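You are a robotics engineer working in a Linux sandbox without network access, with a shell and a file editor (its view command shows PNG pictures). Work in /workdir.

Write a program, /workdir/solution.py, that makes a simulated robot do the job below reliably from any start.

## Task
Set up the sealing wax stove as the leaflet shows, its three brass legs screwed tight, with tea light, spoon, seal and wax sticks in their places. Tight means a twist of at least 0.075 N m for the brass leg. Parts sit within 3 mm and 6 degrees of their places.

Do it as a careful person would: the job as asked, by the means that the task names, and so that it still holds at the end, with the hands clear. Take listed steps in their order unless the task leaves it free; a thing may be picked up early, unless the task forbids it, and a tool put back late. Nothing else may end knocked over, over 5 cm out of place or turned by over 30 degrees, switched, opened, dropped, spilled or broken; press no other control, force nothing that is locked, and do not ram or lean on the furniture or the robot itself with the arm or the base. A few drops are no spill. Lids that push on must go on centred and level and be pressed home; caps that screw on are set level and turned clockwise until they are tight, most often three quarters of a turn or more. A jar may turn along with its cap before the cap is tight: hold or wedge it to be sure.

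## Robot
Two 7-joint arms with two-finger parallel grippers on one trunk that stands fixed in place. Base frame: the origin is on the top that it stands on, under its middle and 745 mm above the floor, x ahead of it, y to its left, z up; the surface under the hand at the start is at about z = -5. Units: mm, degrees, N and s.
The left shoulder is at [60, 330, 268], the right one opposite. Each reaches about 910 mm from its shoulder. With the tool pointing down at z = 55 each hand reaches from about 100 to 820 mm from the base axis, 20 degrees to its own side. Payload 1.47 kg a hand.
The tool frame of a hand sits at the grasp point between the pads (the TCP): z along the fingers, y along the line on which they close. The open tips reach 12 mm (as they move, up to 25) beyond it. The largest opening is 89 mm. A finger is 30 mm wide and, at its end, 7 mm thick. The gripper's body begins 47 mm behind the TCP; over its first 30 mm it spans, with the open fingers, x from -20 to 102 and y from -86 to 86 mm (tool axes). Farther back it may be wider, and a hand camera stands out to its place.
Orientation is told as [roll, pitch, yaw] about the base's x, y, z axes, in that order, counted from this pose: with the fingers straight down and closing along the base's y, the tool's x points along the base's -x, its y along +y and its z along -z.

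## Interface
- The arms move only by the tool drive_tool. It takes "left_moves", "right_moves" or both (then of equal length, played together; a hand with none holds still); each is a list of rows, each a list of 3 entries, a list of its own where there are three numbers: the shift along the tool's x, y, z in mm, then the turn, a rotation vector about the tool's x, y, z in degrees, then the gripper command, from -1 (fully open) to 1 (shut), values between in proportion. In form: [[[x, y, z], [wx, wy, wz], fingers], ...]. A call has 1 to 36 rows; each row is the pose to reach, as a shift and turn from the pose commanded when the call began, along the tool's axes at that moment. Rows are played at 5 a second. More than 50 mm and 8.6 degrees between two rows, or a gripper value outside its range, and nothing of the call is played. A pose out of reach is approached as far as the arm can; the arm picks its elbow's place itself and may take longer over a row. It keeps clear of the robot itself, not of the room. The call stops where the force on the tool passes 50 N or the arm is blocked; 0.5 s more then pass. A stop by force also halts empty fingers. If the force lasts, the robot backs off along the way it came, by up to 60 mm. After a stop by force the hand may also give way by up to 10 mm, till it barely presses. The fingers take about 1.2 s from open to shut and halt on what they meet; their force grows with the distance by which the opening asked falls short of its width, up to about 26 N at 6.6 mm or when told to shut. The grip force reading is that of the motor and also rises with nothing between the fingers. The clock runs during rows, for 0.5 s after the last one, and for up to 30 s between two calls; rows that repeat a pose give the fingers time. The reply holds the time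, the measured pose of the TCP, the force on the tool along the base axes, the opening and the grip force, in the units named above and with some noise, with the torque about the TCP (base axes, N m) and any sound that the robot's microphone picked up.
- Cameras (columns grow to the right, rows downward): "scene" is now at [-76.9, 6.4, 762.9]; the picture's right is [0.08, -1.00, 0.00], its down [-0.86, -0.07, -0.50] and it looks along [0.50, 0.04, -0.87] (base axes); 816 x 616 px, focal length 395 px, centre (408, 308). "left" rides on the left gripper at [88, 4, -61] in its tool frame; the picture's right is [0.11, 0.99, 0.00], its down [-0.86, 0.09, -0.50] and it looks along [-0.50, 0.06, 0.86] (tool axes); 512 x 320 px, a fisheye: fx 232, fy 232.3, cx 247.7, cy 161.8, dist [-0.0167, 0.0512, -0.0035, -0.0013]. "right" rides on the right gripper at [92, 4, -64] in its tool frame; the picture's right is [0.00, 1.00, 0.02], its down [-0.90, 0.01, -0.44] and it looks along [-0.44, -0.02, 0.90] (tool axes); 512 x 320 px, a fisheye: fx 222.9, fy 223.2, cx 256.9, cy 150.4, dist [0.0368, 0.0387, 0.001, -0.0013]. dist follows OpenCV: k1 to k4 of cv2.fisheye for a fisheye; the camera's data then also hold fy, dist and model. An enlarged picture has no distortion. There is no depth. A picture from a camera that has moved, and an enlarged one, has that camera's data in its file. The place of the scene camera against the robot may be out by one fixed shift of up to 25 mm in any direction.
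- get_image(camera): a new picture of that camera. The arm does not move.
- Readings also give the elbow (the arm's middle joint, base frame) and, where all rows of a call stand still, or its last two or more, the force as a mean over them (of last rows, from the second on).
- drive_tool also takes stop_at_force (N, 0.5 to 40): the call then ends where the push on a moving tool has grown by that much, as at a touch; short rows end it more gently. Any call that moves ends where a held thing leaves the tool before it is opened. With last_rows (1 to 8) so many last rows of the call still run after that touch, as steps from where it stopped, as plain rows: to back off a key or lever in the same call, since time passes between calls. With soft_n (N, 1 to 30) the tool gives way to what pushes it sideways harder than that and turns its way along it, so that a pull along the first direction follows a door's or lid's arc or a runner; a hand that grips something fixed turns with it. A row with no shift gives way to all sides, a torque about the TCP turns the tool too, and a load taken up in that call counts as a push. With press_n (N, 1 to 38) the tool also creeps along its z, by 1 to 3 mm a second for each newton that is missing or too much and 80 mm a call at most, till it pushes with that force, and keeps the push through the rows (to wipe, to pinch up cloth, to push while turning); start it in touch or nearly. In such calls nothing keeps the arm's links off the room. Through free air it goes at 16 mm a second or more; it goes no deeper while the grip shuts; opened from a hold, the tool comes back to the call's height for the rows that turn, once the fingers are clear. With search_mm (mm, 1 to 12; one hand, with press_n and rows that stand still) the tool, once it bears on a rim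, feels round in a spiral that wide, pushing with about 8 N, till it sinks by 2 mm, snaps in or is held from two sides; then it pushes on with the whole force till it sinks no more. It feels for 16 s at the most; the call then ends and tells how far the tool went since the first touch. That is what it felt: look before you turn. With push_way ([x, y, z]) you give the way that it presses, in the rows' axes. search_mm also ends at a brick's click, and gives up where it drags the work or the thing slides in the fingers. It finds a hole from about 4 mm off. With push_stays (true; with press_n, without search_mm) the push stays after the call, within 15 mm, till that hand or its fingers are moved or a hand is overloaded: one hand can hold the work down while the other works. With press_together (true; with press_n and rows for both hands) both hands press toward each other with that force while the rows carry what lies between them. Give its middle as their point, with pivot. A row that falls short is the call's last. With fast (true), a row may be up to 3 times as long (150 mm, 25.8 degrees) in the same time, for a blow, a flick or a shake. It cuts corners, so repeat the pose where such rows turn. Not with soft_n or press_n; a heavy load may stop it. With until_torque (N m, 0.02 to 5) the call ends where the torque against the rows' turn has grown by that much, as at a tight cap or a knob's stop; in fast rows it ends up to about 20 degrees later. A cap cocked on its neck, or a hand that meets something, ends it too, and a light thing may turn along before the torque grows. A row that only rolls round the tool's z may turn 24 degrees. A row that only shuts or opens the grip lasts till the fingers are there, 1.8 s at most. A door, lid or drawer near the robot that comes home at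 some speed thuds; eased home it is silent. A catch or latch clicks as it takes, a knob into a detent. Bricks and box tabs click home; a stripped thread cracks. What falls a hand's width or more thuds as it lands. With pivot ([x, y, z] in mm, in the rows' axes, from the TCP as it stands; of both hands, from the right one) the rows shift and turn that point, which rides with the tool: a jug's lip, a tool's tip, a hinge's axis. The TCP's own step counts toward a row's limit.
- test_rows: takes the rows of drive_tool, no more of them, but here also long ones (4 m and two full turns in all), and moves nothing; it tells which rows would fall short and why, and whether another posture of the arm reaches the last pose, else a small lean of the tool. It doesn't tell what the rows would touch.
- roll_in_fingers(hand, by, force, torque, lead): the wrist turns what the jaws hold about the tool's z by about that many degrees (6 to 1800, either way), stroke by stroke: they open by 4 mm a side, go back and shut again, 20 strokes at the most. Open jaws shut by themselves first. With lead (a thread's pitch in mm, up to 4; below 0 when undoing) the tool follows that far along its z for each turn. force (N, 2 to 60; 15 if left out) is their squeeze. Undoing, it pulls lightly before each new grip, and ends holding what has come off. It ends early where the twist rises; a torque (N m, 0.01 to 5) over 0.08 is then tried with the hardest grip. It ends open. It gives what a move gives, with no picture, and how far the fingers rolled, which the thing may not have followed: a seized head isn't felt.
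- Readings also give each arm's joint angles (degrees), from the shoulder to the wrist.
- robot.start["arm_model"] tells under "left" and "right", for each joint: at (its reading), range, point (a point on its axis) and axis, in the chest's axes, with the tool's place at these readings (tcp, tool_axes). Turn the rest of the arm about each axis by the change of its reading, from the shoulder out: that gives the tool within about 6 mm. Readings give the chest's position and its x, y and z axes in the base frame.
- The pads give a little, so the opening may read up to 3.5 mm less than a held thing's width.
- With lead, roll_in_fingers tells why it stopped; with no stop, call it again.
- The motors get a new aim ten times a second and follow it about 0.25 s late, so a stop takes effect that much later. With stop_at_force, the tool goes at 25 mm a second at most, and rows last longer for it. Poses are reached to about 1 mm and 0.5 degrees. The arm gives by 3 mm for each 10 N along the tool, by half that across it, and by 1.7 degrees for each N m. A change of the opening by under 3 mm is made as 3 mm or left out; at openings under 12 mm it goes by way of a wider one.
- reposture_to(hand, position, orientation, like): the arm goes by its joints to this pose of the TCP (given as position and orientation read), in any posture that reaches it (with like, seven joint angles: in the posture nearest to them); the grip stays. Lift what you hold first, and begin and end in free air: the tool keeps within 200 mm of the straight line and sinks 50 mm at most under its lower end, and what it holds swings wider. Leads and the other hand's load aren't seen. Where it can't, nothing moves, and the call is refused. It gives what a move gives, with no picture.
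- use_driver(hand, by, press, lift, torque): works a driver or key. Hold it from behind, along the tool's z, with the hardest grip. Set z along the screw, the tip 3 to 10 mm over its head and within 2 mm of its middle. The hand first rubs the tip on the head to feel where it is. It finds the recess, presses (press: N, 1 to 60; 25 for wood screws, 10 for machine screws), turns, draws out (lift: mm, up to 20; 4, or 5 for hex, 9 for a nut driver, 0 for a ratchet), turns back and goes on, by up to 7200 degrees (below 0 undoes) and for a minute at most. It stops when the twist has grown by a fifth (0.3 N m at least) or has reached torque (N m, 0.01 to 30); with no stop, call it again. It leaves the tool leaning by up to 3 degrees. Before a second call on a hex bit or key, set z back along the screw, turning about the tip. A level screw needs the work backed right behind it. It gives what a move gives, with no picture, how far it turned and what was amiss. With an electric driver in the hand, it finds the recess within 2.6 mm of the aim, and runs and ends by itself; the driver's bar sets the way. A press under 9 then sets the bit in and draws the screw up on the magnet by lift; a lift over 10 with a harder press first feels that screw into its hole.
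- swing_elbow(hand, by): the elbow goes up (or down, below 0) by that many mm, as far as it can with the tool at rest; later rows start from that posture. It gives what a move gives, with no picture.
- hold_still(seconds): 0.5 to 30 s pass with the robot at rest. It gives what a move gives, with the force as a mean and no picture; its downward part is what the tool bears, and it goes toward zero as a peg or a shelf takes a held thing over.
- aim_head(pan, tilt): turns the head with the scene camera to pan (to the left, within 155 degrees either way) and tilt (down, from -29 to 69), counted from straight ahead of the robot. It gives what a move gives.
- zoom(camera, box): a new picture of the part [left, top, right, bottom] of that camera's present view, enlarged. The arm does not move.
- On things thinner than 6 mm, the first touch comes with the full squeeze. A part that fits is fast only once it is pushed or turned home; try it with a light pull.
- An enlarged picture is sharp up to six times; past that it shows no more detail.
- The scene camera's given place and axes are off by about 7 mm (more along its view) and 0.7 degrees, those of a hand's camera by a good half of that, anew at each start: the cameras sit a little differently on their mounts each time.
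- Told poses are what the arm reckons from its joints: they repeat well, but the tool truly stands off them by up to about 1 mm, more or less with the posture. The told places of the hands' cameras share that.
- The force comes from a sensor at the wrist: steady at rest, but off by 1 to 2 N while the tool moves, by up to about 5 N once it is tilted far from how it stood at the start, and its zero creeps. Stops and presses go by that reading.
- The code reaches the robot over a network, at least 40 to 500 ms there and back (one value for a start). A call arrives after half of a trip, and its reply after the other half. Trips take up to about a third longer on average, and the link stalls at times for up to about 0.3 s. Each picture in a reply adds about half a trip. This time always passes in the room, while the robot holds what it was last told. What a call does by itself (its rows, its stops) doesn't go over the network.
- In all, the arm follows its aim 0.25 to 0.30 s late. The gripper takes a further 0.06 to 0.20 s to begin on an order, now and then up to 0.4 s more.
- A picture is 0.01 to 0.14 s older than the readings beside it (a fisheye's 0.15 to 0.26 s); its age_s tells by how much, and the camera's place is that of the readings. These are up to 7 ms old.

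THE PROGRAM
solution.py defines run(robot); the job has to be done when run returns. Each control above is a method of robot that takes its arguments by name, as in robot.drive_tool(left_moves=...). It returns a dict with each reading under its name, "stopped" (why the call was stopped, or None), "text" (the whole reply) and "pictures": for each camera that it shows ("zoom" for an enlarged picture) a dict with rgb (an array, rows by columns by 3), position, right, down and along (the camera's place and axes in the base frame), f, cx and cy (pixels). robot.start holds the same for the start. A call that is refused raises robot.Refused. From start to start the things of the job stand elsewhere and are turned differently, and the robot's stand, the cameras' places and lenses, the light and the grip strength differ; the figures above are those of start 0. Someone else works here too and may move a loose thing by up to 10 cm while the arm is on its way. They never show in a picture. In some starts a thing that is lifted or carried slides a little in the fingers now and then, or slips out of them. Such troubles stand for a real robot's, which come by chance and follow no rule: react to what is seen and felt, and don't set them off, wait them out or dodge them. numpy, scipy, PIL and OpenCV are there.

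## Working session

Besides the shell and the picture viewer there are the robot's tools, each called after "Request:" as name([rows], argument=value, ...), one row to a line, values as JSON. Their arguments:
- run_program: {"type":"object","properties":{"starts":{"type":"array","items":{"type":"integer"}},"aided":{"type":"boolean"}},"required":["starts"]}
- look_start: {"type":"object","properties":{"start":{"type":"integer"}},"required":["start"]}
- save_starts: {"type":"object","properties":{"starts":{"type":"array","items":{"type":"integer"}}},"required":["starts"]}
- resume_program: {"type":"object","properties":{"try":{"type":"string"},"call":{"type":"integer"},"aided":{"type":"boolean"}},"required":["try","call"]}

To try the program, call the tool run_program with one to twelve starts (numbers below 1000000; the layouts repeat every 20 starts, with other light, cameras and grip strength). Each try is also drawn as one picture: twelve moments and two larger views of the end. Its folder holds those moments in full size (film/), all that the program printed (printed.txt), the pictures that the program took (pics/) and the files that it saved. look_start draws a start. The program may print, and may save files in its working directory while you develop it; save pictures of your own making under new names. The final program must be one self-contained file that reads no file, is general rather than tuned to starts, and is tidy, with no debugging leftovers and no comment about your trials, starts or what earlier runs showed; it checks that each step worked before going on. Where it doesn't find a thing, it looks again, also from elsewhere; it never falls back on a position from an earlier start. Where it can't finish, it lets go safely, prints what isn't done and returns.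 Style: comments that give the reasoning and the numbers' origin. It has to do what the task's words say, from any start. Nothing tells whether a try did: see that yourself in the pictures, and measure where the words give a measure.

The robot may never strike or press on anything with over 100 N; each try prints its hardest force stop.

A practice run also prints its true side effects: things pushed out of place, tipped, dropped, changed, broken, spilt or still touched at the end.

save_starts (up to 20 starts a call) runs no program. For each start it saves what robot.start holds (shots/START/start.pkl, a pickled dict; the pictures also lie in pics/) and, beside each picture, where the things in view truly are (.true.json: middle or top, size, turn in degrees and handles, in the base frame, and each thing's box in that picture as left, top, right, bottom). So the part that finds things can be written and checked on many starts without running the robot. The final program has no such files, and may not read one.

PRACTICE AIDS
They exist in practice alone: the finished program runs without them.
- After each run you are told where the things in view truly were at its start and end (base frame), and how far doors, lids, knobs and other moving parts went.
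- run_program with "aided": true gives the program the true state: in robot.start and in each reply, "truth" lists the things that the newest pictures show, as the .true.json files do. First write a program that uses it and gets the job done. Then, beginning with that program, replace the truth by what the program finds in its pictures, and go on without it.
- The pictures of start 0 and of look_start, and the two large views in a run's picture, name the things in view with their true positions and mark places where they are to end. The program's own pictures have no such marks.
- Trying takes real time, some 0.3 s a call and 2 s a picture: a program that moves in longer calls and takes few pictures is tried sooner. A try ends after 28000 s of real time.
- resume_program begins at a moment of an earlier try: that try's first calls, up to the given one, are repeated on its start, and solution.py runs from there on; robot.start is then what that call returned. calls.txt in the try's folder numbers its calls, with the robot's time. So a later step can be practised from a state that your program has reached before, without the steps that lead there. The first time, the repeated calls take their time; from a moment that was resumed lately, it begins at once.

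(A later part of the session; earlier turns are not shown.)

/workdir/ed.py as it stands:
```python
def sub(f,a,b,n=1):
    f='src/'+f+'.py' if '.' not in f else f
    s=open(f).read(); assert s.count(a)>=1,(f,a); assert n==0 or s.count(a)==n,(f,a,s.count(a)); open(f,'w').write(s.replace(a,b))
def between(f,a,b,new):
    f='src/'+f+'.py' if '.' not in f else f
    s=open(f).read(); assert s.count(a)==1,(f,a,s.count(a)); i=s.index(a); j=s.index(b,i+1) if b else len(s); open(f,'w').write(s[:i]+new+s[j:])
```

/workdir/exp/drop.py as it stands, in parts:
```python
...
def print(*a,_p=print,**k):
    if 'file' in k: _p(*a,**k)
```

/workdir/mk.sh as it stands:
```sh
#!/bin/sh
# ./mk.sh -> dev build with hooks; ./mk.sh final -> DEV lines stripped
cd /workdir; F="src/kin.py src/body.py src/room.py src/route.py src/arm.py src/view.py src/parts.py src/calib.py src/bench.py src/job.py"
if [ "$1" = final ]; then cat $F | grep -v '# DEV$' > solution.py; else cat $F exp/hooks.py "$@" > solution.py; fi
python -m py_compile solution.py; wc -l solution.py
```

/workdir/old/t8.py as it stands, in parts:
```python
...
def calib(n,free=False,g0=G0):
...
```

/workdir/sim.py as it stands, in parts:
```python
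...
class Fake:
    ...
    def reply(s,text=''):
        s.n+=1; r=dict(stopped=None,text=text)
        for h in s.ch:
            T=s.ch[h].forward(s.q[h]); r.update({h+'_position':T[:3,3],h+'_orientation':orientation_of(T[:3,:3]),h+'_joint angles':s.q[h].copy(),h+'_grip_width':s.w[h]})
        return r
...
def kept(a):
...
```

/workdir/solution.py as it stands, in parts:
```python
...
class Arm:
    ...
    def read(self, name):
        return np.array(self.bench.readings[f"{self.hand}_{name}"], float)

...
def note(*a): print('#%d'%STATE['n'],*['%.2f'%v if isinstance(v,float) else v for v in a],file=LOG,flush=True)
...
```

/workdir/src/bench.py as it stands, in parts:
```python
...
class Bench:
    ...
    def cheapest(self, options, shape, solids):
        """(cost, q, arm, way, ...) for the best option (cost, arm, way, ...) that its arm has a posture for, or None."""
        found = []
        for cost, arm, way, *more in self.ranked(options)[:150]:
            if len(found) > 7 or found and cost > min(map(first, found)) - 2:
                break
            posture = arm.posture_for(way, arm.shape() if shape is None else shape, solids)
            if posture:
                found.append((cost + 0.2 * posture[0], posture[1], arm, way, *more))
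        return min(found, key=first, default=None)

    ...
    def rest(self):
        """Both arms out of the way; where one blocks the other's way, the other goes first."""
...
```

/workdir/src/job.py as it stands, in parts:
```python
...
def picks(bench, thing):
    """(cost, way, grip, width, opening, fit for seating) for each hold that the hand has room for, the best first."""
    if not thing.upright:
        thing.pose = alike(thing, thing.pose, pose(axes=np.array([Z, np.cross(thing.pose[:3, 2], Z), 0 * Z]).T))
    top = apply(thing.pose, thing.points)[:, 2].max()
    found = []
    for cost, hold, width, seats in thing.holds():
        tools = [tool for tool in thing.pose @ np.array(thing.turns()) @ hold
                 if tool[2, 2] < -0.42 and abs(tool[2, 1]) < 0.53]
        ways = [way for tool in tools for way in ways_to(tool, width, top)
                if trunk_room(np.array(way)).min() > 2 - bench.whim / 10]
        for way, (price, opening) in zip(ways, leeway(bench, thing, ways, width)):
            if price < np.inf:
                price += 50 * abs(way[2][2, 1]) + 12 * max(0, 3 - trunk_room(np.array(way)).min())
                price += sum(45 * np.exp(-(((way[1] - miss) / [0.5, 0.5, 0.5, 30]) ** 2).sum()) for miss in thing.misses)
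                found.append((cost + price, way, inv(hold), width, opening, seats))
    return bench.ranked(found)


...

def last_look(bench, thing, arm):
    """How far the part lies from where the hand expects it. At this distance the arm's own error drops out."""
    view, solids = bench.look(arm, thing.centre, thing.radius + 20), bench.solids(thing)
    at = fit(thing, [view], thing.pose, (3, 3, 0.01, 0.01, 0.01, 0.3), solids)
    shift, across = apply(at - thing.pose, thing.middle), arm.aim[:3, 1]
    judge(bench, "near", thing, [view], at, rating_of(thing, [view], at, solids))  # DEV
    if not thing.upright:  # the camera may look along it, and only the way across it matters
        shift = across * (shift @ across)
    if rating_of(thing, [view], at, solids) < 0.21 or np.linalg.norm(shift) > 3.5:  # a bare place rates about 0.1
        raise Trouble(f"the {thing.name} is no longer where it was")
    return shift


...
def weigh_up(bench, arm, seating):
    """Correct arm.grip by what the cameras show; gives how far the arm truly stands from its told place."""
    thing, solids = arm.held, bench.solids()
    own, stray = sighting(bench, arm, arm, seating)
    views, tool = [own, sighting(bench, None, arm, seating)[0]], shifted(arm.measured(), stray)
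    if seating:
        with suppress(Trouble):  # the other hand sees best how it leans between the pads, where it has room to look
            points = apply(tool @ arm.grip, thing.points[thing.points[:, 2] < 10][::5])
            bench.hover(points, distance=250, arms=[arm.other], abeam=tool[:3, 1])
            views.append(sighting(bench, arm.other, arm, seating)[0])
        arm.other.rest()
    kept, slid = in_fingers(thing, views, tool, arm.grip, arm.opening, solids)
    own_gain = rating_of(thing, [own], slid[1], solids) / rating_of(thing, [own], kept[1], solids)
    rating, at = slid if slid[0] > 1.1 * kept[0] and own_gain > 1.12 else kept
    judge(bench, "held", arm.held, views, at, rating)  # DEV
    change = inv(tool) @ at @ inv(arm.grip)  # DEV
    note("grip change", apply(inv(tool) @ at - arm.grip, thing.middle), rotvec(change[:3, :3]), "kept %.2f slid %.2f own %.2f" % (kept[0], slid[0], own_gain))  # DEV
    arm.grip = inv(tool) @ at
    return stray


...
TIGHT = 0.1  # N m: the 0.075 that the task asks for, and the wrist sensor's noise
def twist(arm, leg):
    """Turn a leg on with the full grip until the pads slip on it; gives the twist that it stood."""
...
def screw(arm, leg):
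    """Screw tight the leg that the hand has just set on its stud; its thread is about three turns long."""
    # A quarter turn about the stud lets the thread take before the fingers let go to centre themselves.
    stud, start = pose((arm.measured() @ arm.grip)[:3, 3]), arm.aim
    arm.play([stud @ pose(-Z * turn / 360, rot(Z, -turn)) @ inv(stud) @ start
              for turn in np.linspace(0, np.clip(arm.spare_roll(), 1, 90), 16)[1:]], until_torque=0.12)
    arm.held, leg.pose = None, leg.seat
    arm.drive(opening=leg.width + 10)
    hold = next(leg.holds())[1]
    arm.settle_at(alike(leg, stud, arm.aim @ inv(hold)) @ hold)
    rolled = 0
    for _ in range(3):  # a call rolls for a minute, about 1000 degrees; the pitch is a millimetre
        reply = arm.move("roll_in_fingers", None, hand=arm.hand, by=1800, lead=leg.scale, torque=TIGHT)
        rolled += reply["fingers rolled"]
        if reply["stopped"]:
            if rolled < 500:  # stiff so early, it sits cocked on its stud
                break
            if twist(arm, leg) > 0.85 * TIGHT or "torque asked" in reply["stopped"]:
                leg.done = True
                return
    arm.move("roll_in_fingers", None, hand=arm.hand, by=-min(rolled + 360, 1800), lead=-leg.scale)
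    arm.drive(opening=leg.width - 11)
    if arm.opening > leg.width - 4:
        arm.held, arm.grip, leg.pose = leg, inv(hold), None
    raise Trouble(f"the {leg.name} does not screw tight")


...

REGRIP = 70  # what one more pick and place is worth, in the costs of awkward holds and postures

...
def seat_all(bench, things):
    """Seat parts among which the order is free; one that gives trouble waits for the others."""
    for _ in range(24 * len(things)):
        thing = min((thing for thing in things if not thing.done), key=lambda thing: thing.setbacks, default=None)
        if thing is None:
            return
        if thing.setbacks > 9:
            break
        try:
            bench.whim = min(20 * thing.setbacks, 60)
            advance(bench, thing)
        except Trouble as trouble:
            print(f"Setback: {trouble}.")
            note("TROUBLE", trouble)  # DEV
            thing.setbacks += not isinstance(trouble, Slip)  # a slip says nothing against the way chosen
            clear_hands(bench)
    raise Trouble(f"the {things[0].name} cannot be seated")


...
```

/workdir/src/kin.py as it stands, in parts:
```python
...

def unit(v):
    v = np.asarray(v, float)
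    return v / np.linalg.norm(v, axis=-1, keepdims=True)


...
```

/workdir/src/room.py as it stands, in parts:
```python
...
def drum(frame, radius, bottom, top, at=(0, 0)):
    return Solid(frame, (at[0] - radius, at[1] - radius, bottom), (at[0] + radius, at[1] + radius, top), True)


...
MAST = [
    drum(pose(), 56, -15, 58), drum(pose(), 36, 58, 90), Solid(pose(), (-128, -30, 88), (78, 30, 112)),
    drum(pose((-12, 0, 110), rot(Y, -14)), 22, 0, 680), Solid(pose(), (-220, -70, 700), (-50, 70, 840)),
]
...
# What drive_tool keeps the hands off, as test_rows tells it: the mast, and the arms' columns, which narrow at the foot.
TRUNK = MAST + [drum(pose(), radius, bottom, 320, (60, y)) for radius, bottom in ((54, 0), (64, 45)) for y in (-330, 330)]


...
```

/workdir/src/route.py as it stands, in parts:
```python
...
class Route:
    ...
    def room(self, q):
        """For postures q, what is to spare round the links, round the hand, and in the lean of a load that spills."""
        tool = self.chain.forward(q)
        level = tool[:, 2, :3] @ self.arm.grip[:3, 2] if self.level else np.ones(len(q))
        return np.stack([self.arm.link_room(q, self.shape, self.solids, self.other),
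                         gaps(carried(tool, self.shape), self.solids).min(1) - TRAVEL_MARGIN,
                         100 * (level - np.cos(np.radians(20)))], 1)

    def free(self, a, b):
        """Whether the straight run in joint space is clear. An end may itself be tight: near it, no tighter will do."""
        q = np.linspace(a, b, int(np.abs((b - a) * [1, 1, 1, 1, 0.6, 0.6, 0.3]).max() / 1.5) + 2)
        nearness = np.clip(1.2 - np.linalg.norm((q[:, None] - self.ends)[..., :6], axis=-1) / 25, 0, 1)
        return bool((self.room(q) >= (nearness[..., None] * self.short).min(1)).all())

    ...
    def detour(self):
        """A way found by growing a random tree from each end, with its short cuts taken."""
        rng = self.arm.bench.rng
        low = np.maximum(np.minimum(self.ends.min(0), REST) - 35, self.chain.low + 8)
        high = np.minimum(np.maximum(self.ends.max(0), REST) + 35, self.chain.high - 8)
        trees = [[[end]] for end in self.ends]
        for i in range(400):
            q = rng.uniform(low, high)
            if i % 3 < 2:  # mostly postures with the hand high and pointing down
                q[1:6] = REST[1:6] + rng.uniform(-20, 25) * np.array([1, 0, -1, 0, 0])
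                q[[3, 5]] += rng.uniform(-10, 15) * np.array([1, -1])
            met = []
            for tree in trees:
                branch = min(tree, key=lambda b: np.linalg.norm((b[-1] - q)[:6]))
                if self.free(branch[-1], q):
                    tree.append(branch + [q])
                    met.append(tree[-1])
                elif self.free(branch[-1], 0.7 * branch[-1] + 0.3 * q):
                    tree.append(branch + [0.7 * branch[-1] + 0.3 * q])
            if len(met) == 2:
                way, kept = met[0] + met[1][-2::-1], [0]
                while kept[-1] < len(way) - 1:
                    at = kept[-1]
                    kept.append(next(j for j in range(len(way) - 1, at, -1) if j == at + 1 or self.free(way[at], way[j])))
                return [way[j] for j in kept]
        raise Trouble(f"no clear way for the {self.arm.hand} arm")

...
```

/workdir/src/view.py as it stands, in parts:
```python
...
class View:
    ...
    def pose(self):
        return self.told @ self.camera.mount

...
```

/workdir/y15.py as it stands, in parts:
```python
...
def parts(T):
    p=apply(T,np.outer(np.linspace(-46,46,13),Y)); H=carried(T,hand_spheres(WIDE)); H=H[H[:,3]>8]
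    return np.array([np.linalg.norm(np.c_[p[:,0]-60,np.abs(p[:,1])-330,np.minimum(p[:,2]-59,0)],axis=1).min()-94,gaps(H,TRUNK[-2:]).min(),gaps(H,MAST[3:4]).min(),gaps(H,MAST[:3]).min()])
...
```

```bash
cd /workdir && cat src/parts.py; awk 'length>120 && !/# DEV$/ {print FILENAME": "FNR": "length}' src/*.py
```

```text
def lathe(*profile, at=(0, 0, 0), axes=np.eye(3)):
    """Points of a convex turned shape, from (radius, height) pairs."""
    return np.concatenate([rot(Z, np.arange(0, 360, 6)) @ [r, 0, z] for r, z in profile]) @ axes.T + at


def block(x, y, bottom, top, corner, at=(0, 0, 0)):
    """Points of a box with half sides x and y and rounded upright edges."""
    arcs = lathe((corner, bottom), (corner, top))
    return arcs + np.sign(arcs) * [x - corner, y - corner, 0] + at


ALONG_X = rot(Y, 90)  # lays a shape's z axis along x
UPRIGHT, LYING, OVERTURNED = rot(Y, [0, -90, 180])  # lying, a thing has its x axis up


class Thing:
    """A part of the kit in its own frame: the origin is the middle of its underside, z points up when it is seated.

    All sizes were measured in hand camera pictures of the largest kit; a kit's parts all share one scale.
    """
    pieces, marks, holes = [], [], []  # (material, points) of its convex pieces, and of figures on its surface
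    unseen = np.zeros((0, 3))  # more points of its shape, which give no reliable edge
    bulk = []  # (low corner, high corner, round) of the solids that hold it
    balls = None  # spheres that hold it
    heart = (0, 0, 0)  # a point in the first piece, whose colour gives the thing away
    heart_share = 0.4  # how much of the picture round the heart has that colour at least
    sure = 0.5  # the rating of its edges that chance does not reach
    rests = [UPRIGHT]  # its axes in each way in which it is looked for on a floor
    vague_rests = []  # more of them, in which it takes two views to tell it from other things
    stands = [UPRIGHT]  # its axes in each way in which it can be set down, from upright on
    period = 0  # the turn about z after which it looks the same; 0 if round
    most_slant, spins = 160, [0]  # how far its z may lean when it lies on others, and turns about z worth trying then
    width = 0  # between the fingers
    entry = 0  # how far above its seat it first meets the seat's rim or pins
    detail = 160  # edge points in a fit
    spills = False  # whether it has to be carried level
    swivel = 0  # how many degrees it may swing sideways between the pads

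    def __init__(self, name, scale):
        self.name, self.scale = name, scale
        self.pieces, self.marks, self.holes = ([(material, points * scale) for material, points in figures]
                                               for figures in (self.pieces, self.marks, self.holes))
        self.points = np.concatenate([points for _, points in self.pieces] + [self.unseen * scale])
        self.middle = (self.points.min(0) + self.points.max(0)) / 2
        self.radius = np.linalg.norm(self.points - self.middle, axis=1).max()
        self.heart, self.width, self.entry = np.multiply(self.heart, scale), self.width * scale, self.entry * scale
        self.pose = None  # where it was last seen
        self.seat = None  # where it belongs
        self.not_at = []  # where a close look showed that it is not
        self.misses = []  # the tool's poses just before picks that failed
        self.lost_at = None  # where it was when it last went missing
        self.parked_at = None  # the roomy spot on which it was last set down
        self.setbacks = 0
        self.done = False

    @property
    def centre(self):
        return apply(self.pose, self.middle)

    @property
    def upright(self):
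        return self.pose[2, 2] > 0.9

    @property
    def parked(self):
        return self.parked_at is not None and np.linalg.norm(self.centre - self.parked_at) < 10

    def spheres(self):
        return self.balls * self.scale

    def solids(self):
        return [Solid(self.pose, np.multiply(low, self.scale), np.multiply(high, self.scale), round_)
                for low, high, round_ in self.bulk]

    def resting(self, axes):
        """Its pose with these axes on a floor at the origin."""
        return pose(-Z * (self.points @ axes[2]).min(), axes)

    def facing(self, view, at):
        """From 1 where the view shows it from its top to -1 from its underside."""
        return unit(view.eye - apply(at, self.middle)) @ at[:3, 2]

    def figures(self, view, at):
        """The pieces, marks and holes that show in the view."""
        return self.pieces, self.marks * int(self.facing(view, at) > 0.3), self.holes

    def plausible(self, view, at):
        """Whether an outline that fits one view is worth a closer look."""
        return True

    def verified(self, views, at, solids):
        """For an outline that fits close views, the pose the right way up, or None if it belongs to something else."""
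        return at

    def turns(self):
        """The turns about z that leave it alike."""
        return [pose(axes=axes) for axes in rot(Z, np.arange(0, 360, self.period or 15))]

    def clasp(self, point, axes, depth, aside=0.0, pitch=0.0, width=None):
        """(tool pose, width) with the point between the pads, depth mm behind their tips and aside of their middle."""
        width = width or self.width
        at = pose(np.multiply(point, self.scale), axes @ rot(Y, pitch))
        return at @ pose((-aside, 0, depth - tip_reach(width))), width

    def holds(self):
        """(cost, tool pose in its frame, width, fit for seating) for each way to hold it, short of its turns."""
        raise NotImplementedError

    def pinch(self, point, axes, beyond, pitch):
        """A clasp in which the pads' lowest corner ends only so far beyond the point, as a floor lies close below."""
        lean = np.radians(pitch)
        aside = np.clip(-32 * lean, beyond - 16, 16 - beyond)
        return self.clasp(point, axes, (beyond - (16 - abs(aside)) * abs(np.sin(lean))) / np.cos(lean), aside, pitch)

    def side_holds(self, heights, length):
        """Holds on a long thing that lies; a pitched hand need not come down quite level to stand it up."""
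        for flip, pitch, height, short in product((0, 180), (-60, -45, -28, -14, 0, 14, 28, 45, 60), heights, (0, 2)):
            hold = self.pinch((0, 0, height), LYING @ rot(Z, flip), self.width / 2 - 1.5 - short, pitch)
            yield abs(height - heights[0]) + 8 * short + 0.5 * abs(pitch), *hold, False
        # By its ends, with the pads' corners, where something is close along its side.
        for flip, side, pitch, depth in product((90, 270), (0, -1, 1), (0, 20, 38, 55), (3.5, 1.5)):
            hold = self.clasp((0, 0, length / 2), LYING @ rot(Z, flip), depth, 11.5 * side, -pitch * side,
                              length * self.scale)
            if side or not pitch:
                yield 95 - 10 * depth + 11 * abs(side) + 0.3 * pitch, *hold, False


class Leg(Thing):
    pieces = [("brass", lathe((7.4, 0), (7.25, 44), (6.4, 45))), ("brass", lathe((2.85, 44), (2.85, 52), (1.6, 54)))]
    marks = [("any", lathe((7.25, 44)))]
    bulk = [((-7.5, -7.5, 0), (7.5, 7.5, 45), True), ((-3, -3, 45), (3, 3, 54), True)]
    balls = beads((0, 0, 6), (0, 0, 47), 8)
    heart, width, entry = (0, 0, 25), 15, 10
    rests = stands = [UPRIGHT, LYING]

    def holds(self):
        yield 0, *self.clasp((0, 0, 20), DOWN, 0), True  # from above, as it has to be turned about the tool's z
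        yield from self.side_holds((28, 20, 36, 41, 12, 5), 54)


class TeaLight(Thing):
    pieces = [("white", lathe((19, 0), (19, 16)))]
    bulk = [((-19, -19, 0), (19, 19, 17), True)]
    balls = as_spheres(rot(Z, range(0, 360, 45)) @ [11, 0, 8], 9)
    heart, sure, width, entry, most_slant = (0, 0, 16), 0.39, 38, 8, 90
    vague_rests = [LYING]
    stands = [UPRIGHT, LYING, OVERTURNED]  # near a floor, the hand can turn it by a quarter turn at a time

    def face(self, view, at, *radii):
        """Circles on the face that is turned to the view."""
        return lathe(*product(radii, [16 * (self.facing(view, at) > 0)])) * self.scale

    def figures(self, view, at):
        if abs(at[2, 2]) > 0.9 and apply(at, self.middle)[2] < self.seat[2, 3]:  # on the mat, which its cup mirrors
            return [("white", self.face(view, at, 19))], [], []
        return [("any", self.points)], [("any", self.face(view, at, 19))] * int(abs(self.facing(view, at)) > 0.3), []

    def plausible(self, view, at):
        """Its empty recess has the same outline, but is darker than the marble round it."""
        around = apply(at, self.middle) + lathe((27, 8)) * self.scale
        inner, outer = (np.median(sample(view.colours, view.project(points[None]))[..., 2])
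                        for points in (self.crest(view, at), around))
        return inner > outer - 0.3

    def crest(self, view, at):
        """Points on its side that is turned up, which is white or tin; the other sides are shaded or mirror the mat."""
        if abs(at[2, 2]) > 0.4:
            return apply(at, self.face(view, at, 8, 12, 16))
        points = apply(at, lathe((19, 5), (19, 11)) * self.scale)
        return points[points[:, 2] > points[:, 2].max() - 4]

    def verified(self, views, at, solids):
        """Both faces are plain; only the wick, a dark speck in the middle, tells the top."""
        white, specks = [], []
        for view in views:
            facing, crest, face = self.facing(view, at), self.crest(view, at), apply(at, self.face(view, at, 8))
            colours = sample(view.colours, view.project(crest[None]))[0]
            white += list(likeness(colours, MATERIALS["white"])[view.sees(crest, solids)])
            if abs(facing) > 0.3 and view.sees(face, solids).all():
                patch = face.mean(0) + np.mgrid[-8:8.1:0.5, -8:8.1:0.5].T @ at[:3, :2].T
                dark = cv2.morphologyEx(sample(view.colours, view.project(patch)), cv2.MORPH_BLACKHAT, np.ones((9, 9)))
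                specks.append((dark[9:-9, 9:-9, 2].max(), facing))
        if not white or np.mean(white) < 0.8 or gaps(as_spheres(apply(at, self.middle)), solids) < -3:
            return None
        on_side = abs(at[2, 2]) < 0.4
        if on_side and rating_of(self, views, at, solids) < 0.48:  # the base's edges can rate almost as high
            return None
        if on_side and (not specks or self.pose is not None and self.parked):
            right = self.pose is None or at[:3, 2] @ self.pose[:3, 2] > 0  # as it was set down
        elif specks:
            speck, facing = min(specks)  # the wick is about 0.5 darker than the wax; grain on the tin makes 0.04
            right = (speck > 0.15) == (facing > 0)
        else:
            return None
        return at if right else at @ pose(2 * self.middle, OVERTURNED)

    def holds(self):
        for aside in (9, -9):  # off centre, so that the fingers pass between the legs
            yield 5 * (aside < 0), *self.clasp((0, 0, 10), DOWN, 0, aside), True
        pitches = (0, -15, 15, -30, 30, -50, 50, -62, 62)
        for (face, way), pitch, z in product(((DOWN, 1), (UPRIGHT, -1)), pitches, (0, 3, 7)):  # from either face
            yield 20 + 0.3 * abs(pitch) + 2 * z, *self.pinch((0, 0, 8 + way * z), face, 5, pitch), False
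        for aside in (9, -9):
            yield 25, *self.clasp((0, 0, 6), UPRIGHT, 0, aside), False
        for flip, pitch, aside in product((0, 180), pitches, (0, -11, 11)):  # on its side
            yield 20 + 0.3 * abs(pitch), *self.clasp((0, 0, 9), LYING @ rot(Z, flip), 3, aside, pitch), False


LEG_PLACES = rot(Z, [180, 60, -60]) @ [35, 0, 0]


class Ring(Thing):
    pieces = [("dark wood", lathe((45, 1.2), (45, 9.3)))]
    holes = [("dark wood", lathe((3.8, 10), at=at)) for at in LEG_PLACES] * 2 + [("dark wood", lathe((17, 10)))]
    unseen = lathe((44, 0), (44, 10), (17, 0), (30, 0))
    bulk = [((-45, -45, 0), (45, 45, 10), True)]
    balls = as_spheres(rot(Z, range(0, 360, 15)) @ [39, 0, 5], 7)
    heart, heart_share, sure, period, width, entry, detail = (0, 0, 10), 0.2, 0.25, 120, 87, 9, 300
    most_slant = 84

    def holds(self):
        for yaw in range(15, 120, 30):  # the jaws measure it 3 mm narrower in these directions, just within their span
            yield 0, *self.clasp((0, 0, 1.5), DOWN @ rot(Z, yaw), 0), True
            for pitch in (-25, 25, -50, 50):  # where it leans steeply on something
                yield 30 + abs(pitch), *self.pinch((0, 0, 6), DOWN @ rot(Z, yaw), 4.5, pitch), False


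class Spoon(Thing):
    pieces = [("copper", np.r_[lathe((21, 11), (21, 13))]), ("copper", lathe((13, 0), (16, 11))),
              ("copper", lathe((1.7, 20), (1.7, 46), at=(0, 0, 17), axes=ALONG_X)),
              ("dark wood", lathe((4.6, 46), (5.5, 47), (5.5, 99), (4.6, 100), at=(0, 0, 17.4), axes=ALONG_X))]
    bulk = [((-21, -21, 0), (21, 21, 13), True), ((20, -2, 12), (46, 2, 19), False),
            ((46, -5.7, 11.7), (100, 5.7, 23), False)]
    balls = np.r_[as_spheres(rot(Z, range(0, 360, 45)) @ [14, 0, 8], 8), beads((25, 0, 17), (95, 0, 17), 6)]
    heart, heart_share, sure, period, width, entry = (0, 0, 12), 0.25, 0.42, 360, 11, 11
    most_slant, spins = 42, range(0, 360, 8)
    spills = True  # wax beads lie in its bowl
    rests = rot(Y, [8, -2, 187])  # on its handle's end, with the handle on a block, or overturned
    stands = rot(Y, [8, -55, -68, 187])  # let go with the bowl down and the handle steeply up, it settles upright

    def holds(self):
        for flip, x, pitch, depth in product((0, 180), (61, 56, 75, 88), (0, -8, 8, -25, 25), (4, 2.5)):
            cost = abs(x - 61) + abs(pitch) + 10 * (4 - depth)
            yield cost, *self.clasp((x, 0, 17.4), DOWN @ rot(Z, flip), depth, -pitch / 2.5, pitch), x < 70
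        for yaw in (0, 30, -30, 180, 150, 210):  # by the flange, where something lies close along the handle
            yield 50, *self.clasp((0, 0, 12), DOWN @ rot(Z, yaw), 5, width=42 * self.scale), False
        rolls, pitches = (-40, -20, 20, 40, 160, 180, 200), (0, -14, 14, -35, 35, -55, 55, -68, 68)
        for roll, flip, x, pitch, beyond in product(rolls, (0, 180), (56, 70, 88), pitches, (4, 2.5)):  # after a fall
            cost = 90 - 10 * beyond + 20 * abs(np.sin(np.radians(roll)))
            yield cost, *self.pinch((x, 0, 17.4), rot(X, roll) @ DOWN @ rot(Z, flip), beyond, pitch), False


class Seal(Thing):
    pieces = [("brass", lathe((12.5, 0.8), (12.5, 9), (6, 12))), ("brass", lathe((6, 11), (6, 22))),
              ("light wood", lathe((8.1, 21.5), (6.5, 33))),
              ("light wood", lathe((6.5, 33), (10.1, 50), (12.2, 61), (12, 64), (10.2, 73), (8.2, 77), (4, 78.4)))]
    unseen = lathe((12, 0))
    bulk = [((-12.5, -12.5, 0), (12.5, 12.5, 78), True)]
    balls = beads((0, 0, 10), (0, 0, 66), 13.5)
    heart, heart_share, sure, width, entry = (0, 0, 6), 0.15, 0.42, 24, 7
    swivel = 8  # it is held by its round knob
    rests = stands = [UPRIGHT, LYING]

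    def holds(self):
        for pitch, depth, aside in product((0, -25, 25, 50), (13, 6), (0, -9, 9)):
            yield 0.5 * abs(pitch) + 13 - depth + abs(aside), *self.clasp((0, 0, 62), DOWN, depth, aside, pitch), True
        yield from self.side_holds((61, 54, 5), 78)


class Stick(Thing):
    bulk = [((-5.5, -5.5, 0), (5.5, 5.5, 80), False)]
    balls = beads((0, 0, 6), (0, 0, 74), 8)
    heart, sure, period, width, entry = (0, 0, 50), 0.42, 90, 11, 15
    rests = stands = [UPRIGHT, LYING]

    def __init__(self, colour, scale):
        self.pieces = [(f"{colour} wax", np.r_[block(5.45, 5.45, 0.9, 79, 1), block(4.6, 4.6, 0, 79.8, 1)])]
        super().__init__(f"{colour} wax stick", scale)

    def holds(self):
        for pitch, depth, aside in product((0, -25, 25, 50), (22, 14, 8), (0, -10, 10)):
            cost = 0.5 * abs(pitch) + 22 - depth + abs(aside)
            yield cost, *self.clasp((0, 0, 80 - depth / 2), DOWN, depth / 2, aside, pitch), True
        yield from self.side_holds((52, 40, 64, 24, 74, 8), 80)


STOVE_PLACE, SEAL_PLACE, STICK_PLACES = np.array([-48, 0, 0]), (78, -28, 0), [(56, 36, 0), (90, 36, 0)]


class Base(Thing):
    """The marble base, counted from the middle of its top; brass rims mark its recesses."""
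    pieces = [("white", block(105, 55, -22, 0, 9))]
    marks = [("brass", lathe((22.25, 0), at=STOVE_PLACE)), ("brass", lathe((15.55, 0), at=SEAL_PLACE))]
    marks += [("brass", block(8.4, 8.4, 0, 0, 1.5, at)) for at in STICK_PLACES]
    marks += [("brass", lathe((2.8, 0), (2.8, 7.5), (1.7, 9.5), at=STOVE_PLACE + at)) for at in LEG_PLACES]
    bulk = [((-105, -55, -22), (105, 55, 0), False), ((35.7, -4.3, 0), (44.3, 4.3, 51), True),
            ((36, -10.3, 51), (44, 10.3, 63.5), False)]
    heart, period, detail = (0, 0, 0), 360, 500


class Board(Thing):
    """The green board with its holders and pegs. Its frame is that of the base, as that stands on it at first."""
    pieces = [("mat", block(330, 160, -22, -22, 1, (0, 20, 0)))]
    bulk = [((-330, -140, -40), (330, 180, -22), False),
            ((155, 55, -22), (205, 105, -8), False), ((265, 65, -22), (275, 95, -8), False)]
    bulk += [((225, y, -22), (305, y + 8.5, -8), False) for y in (-75, -53.5)]
    bulk += [((a, -75, -22), (b, -45, -8), False) for a, b in ((225, 236.5), (249.5, 280.5), (293.5, 305))]
    bulk += [((x - 2.5, -72.5, -22), (x + 2.5, -67.5, -13), True) for x in (-280, -220, -160)]
    bulk += [((-2000, -2000, -200), (2000, 2000, -34), False)]  # the bench top under it


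def alike(thing, a, b):
    """The pose that looks like a and lies nearest to b."""
    spin = a[:3, :3].T @ b[:3, :3]
    angle = np.degrees(np.arctan2(spin[1, 0] - spin[0, 1], spin[0, 0] + spin[1, 1]))
    return a @ pose(axes=rot(Z, np.round(angle / thing.period) * thing.period if thing.period else angle))


def apart(thing, a, b):
    """(mm, degrees) between two poses of a thing."""
    a = alike(thing, a, b)
    return np.linalg.norm(apply(a - b, thing.middle)), np.linalg.norm(rotvec(a[:3, :3].T @ b[:3, :3]))


def levels(points, floors, grow=0.0):
    """The height of the highest floor at each point, with the floors' edges moved out by grow."""
    height = np.full(len(points), -99.0)
    for floor in floors:
        over = floor.distance(np.c_[points[:, :2], np.full(len(points), floor.frame[2, 3])]) < grow
        height = np.maximum(height, np.where(over, floor.top, -99))
    return height


def leans(thing, place, floor, floors):
    """Frames at a place on a floor: a level one and, beside a step, one for a thing that is propped up on the step."""
    around = rot(Z, np.arange(0, 360, 15)) @ X
    rises = np.maximum(levels(place + (thing.radius + 10) * around, floors) - floor.top, 0)
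    slope = rises.max() / (1.7 * thing.radius)  # the step's edge meets it a little short of its end
    if np.linalg.norm(rises @ around) < 1:
        return [pose(place)]
    return [pose(place), pose(place + slope * thing.radius * Z, rot(np.cross(rises @ around, Z), np.degrees(slope)))]


def heart_map(thing, view, scale):
    """For each pixel, how much of the picture round it has the colour of the thing's heart."""
    span = min(np.ptp(thing.pieces[0][1][:, 0]), 60)
    return cv2.blur(likeness(view.colours, MATERIALS[thing.pieces[0][0]]), (int(0.8 * span * scale) + 1,) * 2)


def in_cells(places):
    """The places in groups small enough for a thing's outline to look the same all over each."""
    cells = (places // 50) @ [1, 100, 10000]
    return [places[cells == cell] for cell in np.unique(cells)]


def has_room(thing, at, solids):
    return gaps(carried(shifted(at, 8 * Z), thing.spheres()) * [1, 1, 1, 0], solids).min() > -3


def search(thing, view, floors, solids, count, more_rests=()):
    """The likeliest poses of a thing that rests on one of the floors, as (rating, pose), the best first.

    Wherever the colour of its heart shows, its outline is tried in every way that it can lie; the best are fitted.
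    """
    solids = [solid for solid in solids if solid not in floors]
    scale = view.scale(view.on_level(np.array(view.rgb.shape[1::-1]) / 2, floors[0].top))
    step = max(int(2.5 * scale), 1)
    seeds = np.argwhere(heart_map(thing, view, scale)[::step, ::step] > thing.heart_share)[:, ::-1] * step
    tried = []
    for axes, floor in product([*thing.rests, *more_rests], floors):
        rest = thing.resting(axes)
        heart = apply(rest, thing.heart)
        places = view.on_level(seeds, floor.top + heart[2])
        places = places[(levels(places, floors, -6) <= floor.top) & (levels(places, floors, 6) >= floor.top)]
        period = thing.period if axes[2, 2] > 0.5 else 360
        turns = rot(Z, np.arange(0, period or 1, 6 if period == 360 and thing.radius > 42 else 10))
        for group in in_cells(places):
            middle, group = group.mean(0), group[view.sees(group, solids)]
            for lean, turn in product(leans(thing, middle, floor, floors) if len(group) else [], turns):
                at = lean @ pose(axes=turn) @ shifted(rest, -heart)
                ratings = rate(thing, view, at, group - middle, 2.2)
                tried += [(ratings[i], shifted(at, group[i] - middle)) for i in np.argsort(-ratings)[:2]]
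    fitted = []
    for _, at in distinct(thing, tried, 3 * count + 3, 20):
        for doubt, spread in ((0, (10, 10, 0.1, 0.3, 0.3, 15)), (0.06, (10, 10, 1, 6, 6, 15))):  # flat, or leaning
            at = fit(thing, [view], at, spread, solids, (5, 3, 2, 1))
            if has_room(thing, at, solids) and thing.plausible(view, at):
                fitted.append((rating_of(thing, [view], at, solids, 1.0) - doubt, at))
    return distinct(thing, fitted, 2 * count, 20)


def attitudes(thing):
    """Axes for every slant and turn at which a thing may come to rest on others, some 10 degrees apart."""
    step = 14 if thing.period > 90 else 10
    for slant in range(0, thing.most_slant + 1, step):
        for bearing in np.linspace(0, 360, int(360 / step * np.sin(np.radians(slant))) + 1, endpoint=False):
            yield from rot(Z, bearing) @ rot(Y, slant) @ rot(Z, thing.spins)


def search_perched(thing, views, places, solids):
    """Like search, for a thing that has fallen onto others, with its heart at one of the places.

    Several views are needed here, as no floor tells its height.
    """
    shares = []
    for view in views:
        pixels = view.project(places)
        column, row = (pixels * view.inside(pixels)[:, None]).astype(int).T
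        shares.append(heart_map(thing, view, view.scale(places.mean(0)))[row, column] * (row > 0))
    share = np.minimum(np.median(shares, 0), np.mean(shares, 0)) * (gaps(as_spheres(places), solids) > 2)
    tried = []
    for group, axes in product(in_cells(places[share > max(thing.heart_share, share.max() / 2)]), attitudes(thing)):
        at, shifts, ratings = pose(group.mean(0) - axes @ thing.heart, axes), group - group.mean(0), 0
        for view in views:  # each view narrows the choice for the next
            ratings = ratings + rate(thing, view, at, shifts, 2.5)
            best = np.argsort(-ratings)[:len(shifts) // 4 + 10]
            shifts, ratings = shifts[best], ratings[best]
        tried.append((ratings[0], shifted(at, shifts[0])))
    tried = [(rating, at) for rating, at in sorted(tried, key=first)[-1000:] if has_room(thing, at, solids)]
    fitted = [best_fit(thing, views, [at], (6, 6, 6, 10, 10, 15), solids) for _, at in distinct(thing, tried, 10, 20)]
    return [(rating, at) for rating, at in fitted if has_room(thing, at, solids)]


def distinct(thing, rated, count, degrees):
    """The best few of the (rating, pose) that differ from each other."""
    kept = []
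    for rating, at in sorted(rated, key=first, reverse=True)[:400]:
        if len(kept) < count and not any(np.less(apart(thing, at, b), (10, degrees)).all() for _, b in kept):
            kept.append((rating, at))
    return kept


def rating_of(thing, views, at, solids, slack=0.8):
    return np.mean([rate(thing, view, at, [0, 0, 0], slack, solids)[0] for view in views])


def best_fit(thing, views, starts, spread, solids, axes=np.eye(3)):
    """(rating, pose) of the best fit from several starts, also tried turned about the thing's own axis."""
    def fitted(at):
        at = fit(thing, views, at, spread, solids, (4, 3, 2, 1.2, 0.8), axes)
        return rating_of(thing, views, at, solids), at

    best = max(map(fitted, starts), key=first)
    if thing.period in (90, 120) and spread[5] > 5:
        turned = [best[1] @ pose(axes=axes) for axes in rot(Z, np.arange(6, thing.period - 5, 3))]
        turned.sort(key=lambda at: -rating_of(thing, views, at, solids, 1.2))
        best = max([best, fitted(turned[0]), fitted(turned[2])], key=first)
    return best


def triangulate(thing, views, at, floors, solids):
    """(rating, pose) from several views, given a pose that fits the first but for its height and lean."""
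    middle = apply(at, thing.middle)
    shifts = np.outer(np.arange(-16, 24, 1.5), unit(views[0].eye - middle))
    tried = []
    for lean in product((0, -9, 9), (0, -9, 9), [0]):
        leaning = pose(middle, from_rotvec(lean)) @ shifted(at, -middle)
        ratings = sum(rate(thing, view, leaning, shifts, 1.5) for view in views)
        tried.append((ratings.max(), shifted(leaning, shifts[ratings.argmax()])))
    starts = [at] + [start for _, start in sorted(tried, key=first)[-3:]]
    rating, at = best_fit(thing, views, starts, (8, 8, 8, 8, 8, 15), solids)
    # The floor's height is known better than two views tell it.
    points = apply(at, thing.points)
    above = (points[:, 2] - levels(points, floors)).min()
    if abs(above) < 2.5:
        at = fit(thing, views, shifted(at, -above * Z), (3, 3, 0.01, 0.3, 0.3, 3), solids, (1.5, 1))
    return rating, at
src/bench.py: 66: 121
src/job.py: 49: 121
src/room.py: 60: 122
src/route.py: 68: 122
```

```bash
cd /workdir && cp -r src old/src032 && cat > e.py <<'E'
from ed import *
import re
s=open('src/kin.py').read()
doc='''"""Set up the sealing wax stove in the leaflet's order: legs, tea light, ring, spoon, seal, wax sticks.

The program knows the shapes of the kit's parts and finds them by fitting their outlines to the edges in enlarged
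pictures. It first calibrates its three cameras on the marble base, whose height it feels with the finger tips; all
seats follow from the base. Each part is then measured from close by, picked in a hold for which hand and arm have
room, stood up on the mat first if it lies, measured again in the fingers, lowered into its seat by touch and checked
there: a leg by the twist that it stands, the others in pictures. After any setback, such as a part that was moved or
has slipped, it clears its hands, looks again and has another go.

Units are mm, degrees and N. A pose is a 4 x 4 matrix, in the robot's base frame unless another is named.
"""
'''
open('src/kin.py','w').write(doc+s)
sub('src/kin.py','''def unit(v):''','''# A picture that shows nothing to fit ends in empty arrays or singular matrices, which calls for another look too.
SETBACKS = (Trouble, ValueError, IndexError, cv2.error)


# ---- Poses and the arms' kinematics ----

def unit(v):''')
def head(f,title):
    s=open(f).read().lstrip('\n'); open(f,'w').write('\n\n# ---- %s ----\n\n'%title+s)
head('src/body.py',"The robot's shape")
head('src/room.py',"What the arms have to keep off")
head('src/route.py',"Moving an arm")
head('src/view.py',"Seeing edges and fitting shapes to them")
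head('src/parts.py',"The kit's parts, and finding them in pictures")
head('src/calib.py',"Calibrating the cameras on the base")
head('src/bench.py',"Keeping track of the bench")
head('src/job.py',"Planning a pick and place")
sub('src/job.py','def last_look(','# ---- Carrying it out ----\n\ndef last_look(')
sub('src/job.py','REGRIP = 70','# ---- The job ----\n\nREGRIP = 70')
sub('src/job.py','''        with suppress(Trouble):
            if thing and attempt''','''        with suppress(*SETBACKS):
            if thing and attempt''')
sub('src/job.py','''    with suppress(Trouble):
        bench.rest()''','''    with suppress(*SETBACKS):
        bench.rest()''')
s=open('src/job.py').read(); print(s.count('except Trouble as trouble')); s=s.replace('except Trouble as trouble','except SETBACKS as trouble')
s=s.replace('note("TROUBLE", trouble)  # DEV','note("TROUBLE", trouble, "" if isinstance(trouble, Trouble) else "CRASH " + traceback.format_exc())  # DEV')
open('src/job.py','w').write(s)
sub('src/job.py','''                price += sum(45 * np.exp(-(((way[1] - miss) / [0.5, 0.5, 0.5, 30]) ** 2).sum()) for miss in thing.misses)
''','''                for miss in thing.misses:  # within about 30 mm and 20 degrees of a failed pick, it may fail again
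                    price += 45 * np.exp(-(((way[1] - miss) / [0.5, 0.5, 0.5, 30]) ** 2).sum())
''')
sub('src/room.py','''TRUNK = MAST + [drum(pose(), radius, bottom, 320, (60, y)) for radius, bottom in ((54, 0), (64, 45)) for y in (-330, 330)]''','''TRUNK = MAST + [drum(pose(), radius, bottom, 320, (60, y))
                for radius, bottom in ((54, 0), (64, 45)) for y in (-330, 330)]''')
sub('src/route.py','''                    kept.append(next(j for j in range(len(way) - 1, at, -1) if j == at + 1 or self.free(way[at], way[j])))
''','''                    kept.append(next((j for j in range(len(way) - 1, at + 1, -1) if self.free(way[at], way[j])), at + 1))
''')
sub('src/bench.py','''for the best option (cost, arm, way, ...) that its arm has a posture for, or None."""''','''for the best option (cost, arm, way, ...) with a posture q for it, or None."""''')
E
python e.py; awk 'length>120 && !/# DEV$/ {print FILENAME": "FNR": "length}' src/*.py; ./mk.sh final; python -m pyflakes solution.py; python -m pycodestyle --max-line-length=120 solution.py | head; grep -n -i -E "\bstart(s)? [0-9]|trial|earlier run|debug|note\(|judge\(|trace\(|open\(|pickle" solution.py
```

```text
3
src/route.py: 70: 121
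2236 solution.py
python3.13: No module named pyflakes
python3.13: No module named pycodestyle
```

```bash
cd /workdir && cat > e.py <<'E'
from ed import *
sub('src/route.py','''                    kept.append(next((j for j in range(len(way) - 1, at + 1, -1) if self.free(way[at], way[j])), at + 1))
''','''                    reached = (j for j in range(len(way) - 1, at + 1, -1) if self.free(way[at], way[j]))
                    kept.append(next(reached, at + 1))
''')
E
python e.py; awk 'length>120 && !/# DEV$/ {print FILENAME": "FNR": "length}' src/*.py; ./mk.sh >/dev/null; timeout 400 python sim.py layouts "[0,2,4,5]" | cut -c1-160; ./mk.sh final; cp solution.py old/solution_final1.py; python -c "import solution"; head -c 1500 runs/028_start408/calls.txt; df -h /workdir | tail -1
```

```text
0 42s n279 room28  legL28>45@83 legL49>45@114 legL26>62@120 spoR2>0@119
2 42s n287 room20  legL59>29@80 legR26>62@123 legR45>45@236 spoR1>0@149 redR25>25@121 bluR24>24@121
4 40s n272 room20  legL62>29@80 legL30>62@93 legL47>45@274 rinL8>0@120 redR25>25@120 bluR24>24@120
5 32s n232 room20 ['brass leg'] legL59>29@78 legR46>45@228 rinL8>0@118 spoL16>7@119 redR25>25@118
2237 solution.py
1 2.3 s reposture_to
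2 4.0 s reposture_to
3 5.6 s reposture_to
4 5.9 s zoom
5 6.3 s zoom
6 8.9 s reposture_to
7 10.4 s reposture_to
8 11.7 s hold_still
9 12.0 s zoom
10 16.9 s drive_tool
11 18.2 s hold_still
12 18.4 s zoom
13 23.7 s drive_tool
14 25.0 s hold_still
15 25.2 s zoom
16 28.2 s reposture_to
17 29.6 s hold_still
18 29.9 s zoom
19 32.5 s reposture_to
20 34.0 s reposture_to
21 35.7 s reposture_to
22 40.1 s drive_tool
23 41.4 s hold_still
24 41.7 s zoom
25 43.9 s reposture_to
26 45.2 s hold_still
27 45.5 s zoom
28 49.0 s reposture_to
29 52.4 s reposture_to
30 53.7 s hold_still
31 53.9 s zoom
32 59.6 s drive_tool
33 60.9 s hold_still
34 61.1 s zoom
35 72.1 s reposture_to
36 73.7 s reposture_to
37 73.9 s zoom
38 74.3 s zoom
39 74.8 s zoom
40 75.2 s zoom
41 75.6 s zoom
42 76.1 s zoom
43 99.4 s reposture_to
44 103.2 s drive_tool
45 105.5 s drive_tool
46 108.3 s drive_tool
47 111.7 s drive_tool
48 113.2 s drive_tool
49 115.6 s drive_tool
50 117.8 s drive_tool
51 119.3 s reposture_to
52 120.8 s reposture_to
53 123.9 s reposture_to
54 129.4 s drive_tool
55 131.6 s drive_tool
56 134.4 s drive_tool
57 137.7 s drive_tool
58 139.2 s drive_tool
59 141.7 s drive_tool
60 144.1 s drive_tool
61 152.7 s reposture_to
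62 155.0 s reposture_to
63 155.2 s zoom
64 155.7 s zoom
65 156.1 s zoom
66 156.6 s zoom
67 157.1 s zoom
68 157.5 s zoom
69 179.1 s zoom
70 179.6 s zoom
71 182.2 s reposture_to
72 184.3 s reposture_to
73 185.6 s hold_still
74 185.9 s zoom
75 188.1 s reposture_to
76 189.4 s h/dev/vda        252G   13G   69G  16% /
```

```bash
cd /workdir && cat > e.py <<'E'
from ed import *
sub('src/job.py','''            if twist(arm, leg) > 0.85 * TIGHT or "torque asked" in reply["stopped"]:
''','''            stood = twist(arm, leg)
            if stood > 0.85 * TIGHT or "torque asked" in reply["stopped"]:
                print(f"Leg tight at {stood:.3f} N m.")
''')
E
python e.py; ./mk.sh final; cp solution.py old/solution_final1.py; grep -h " twist " runs/028_*/log.txt | awk '{print $NF}' | sort | uniq -c
```

```text
2239 solution.py
      1 0.09
      2 0.10
      2 0.11
     11 0.12
      7 0.13
      6 0.14
      5 0.15
      1 0.17
     35 S
```

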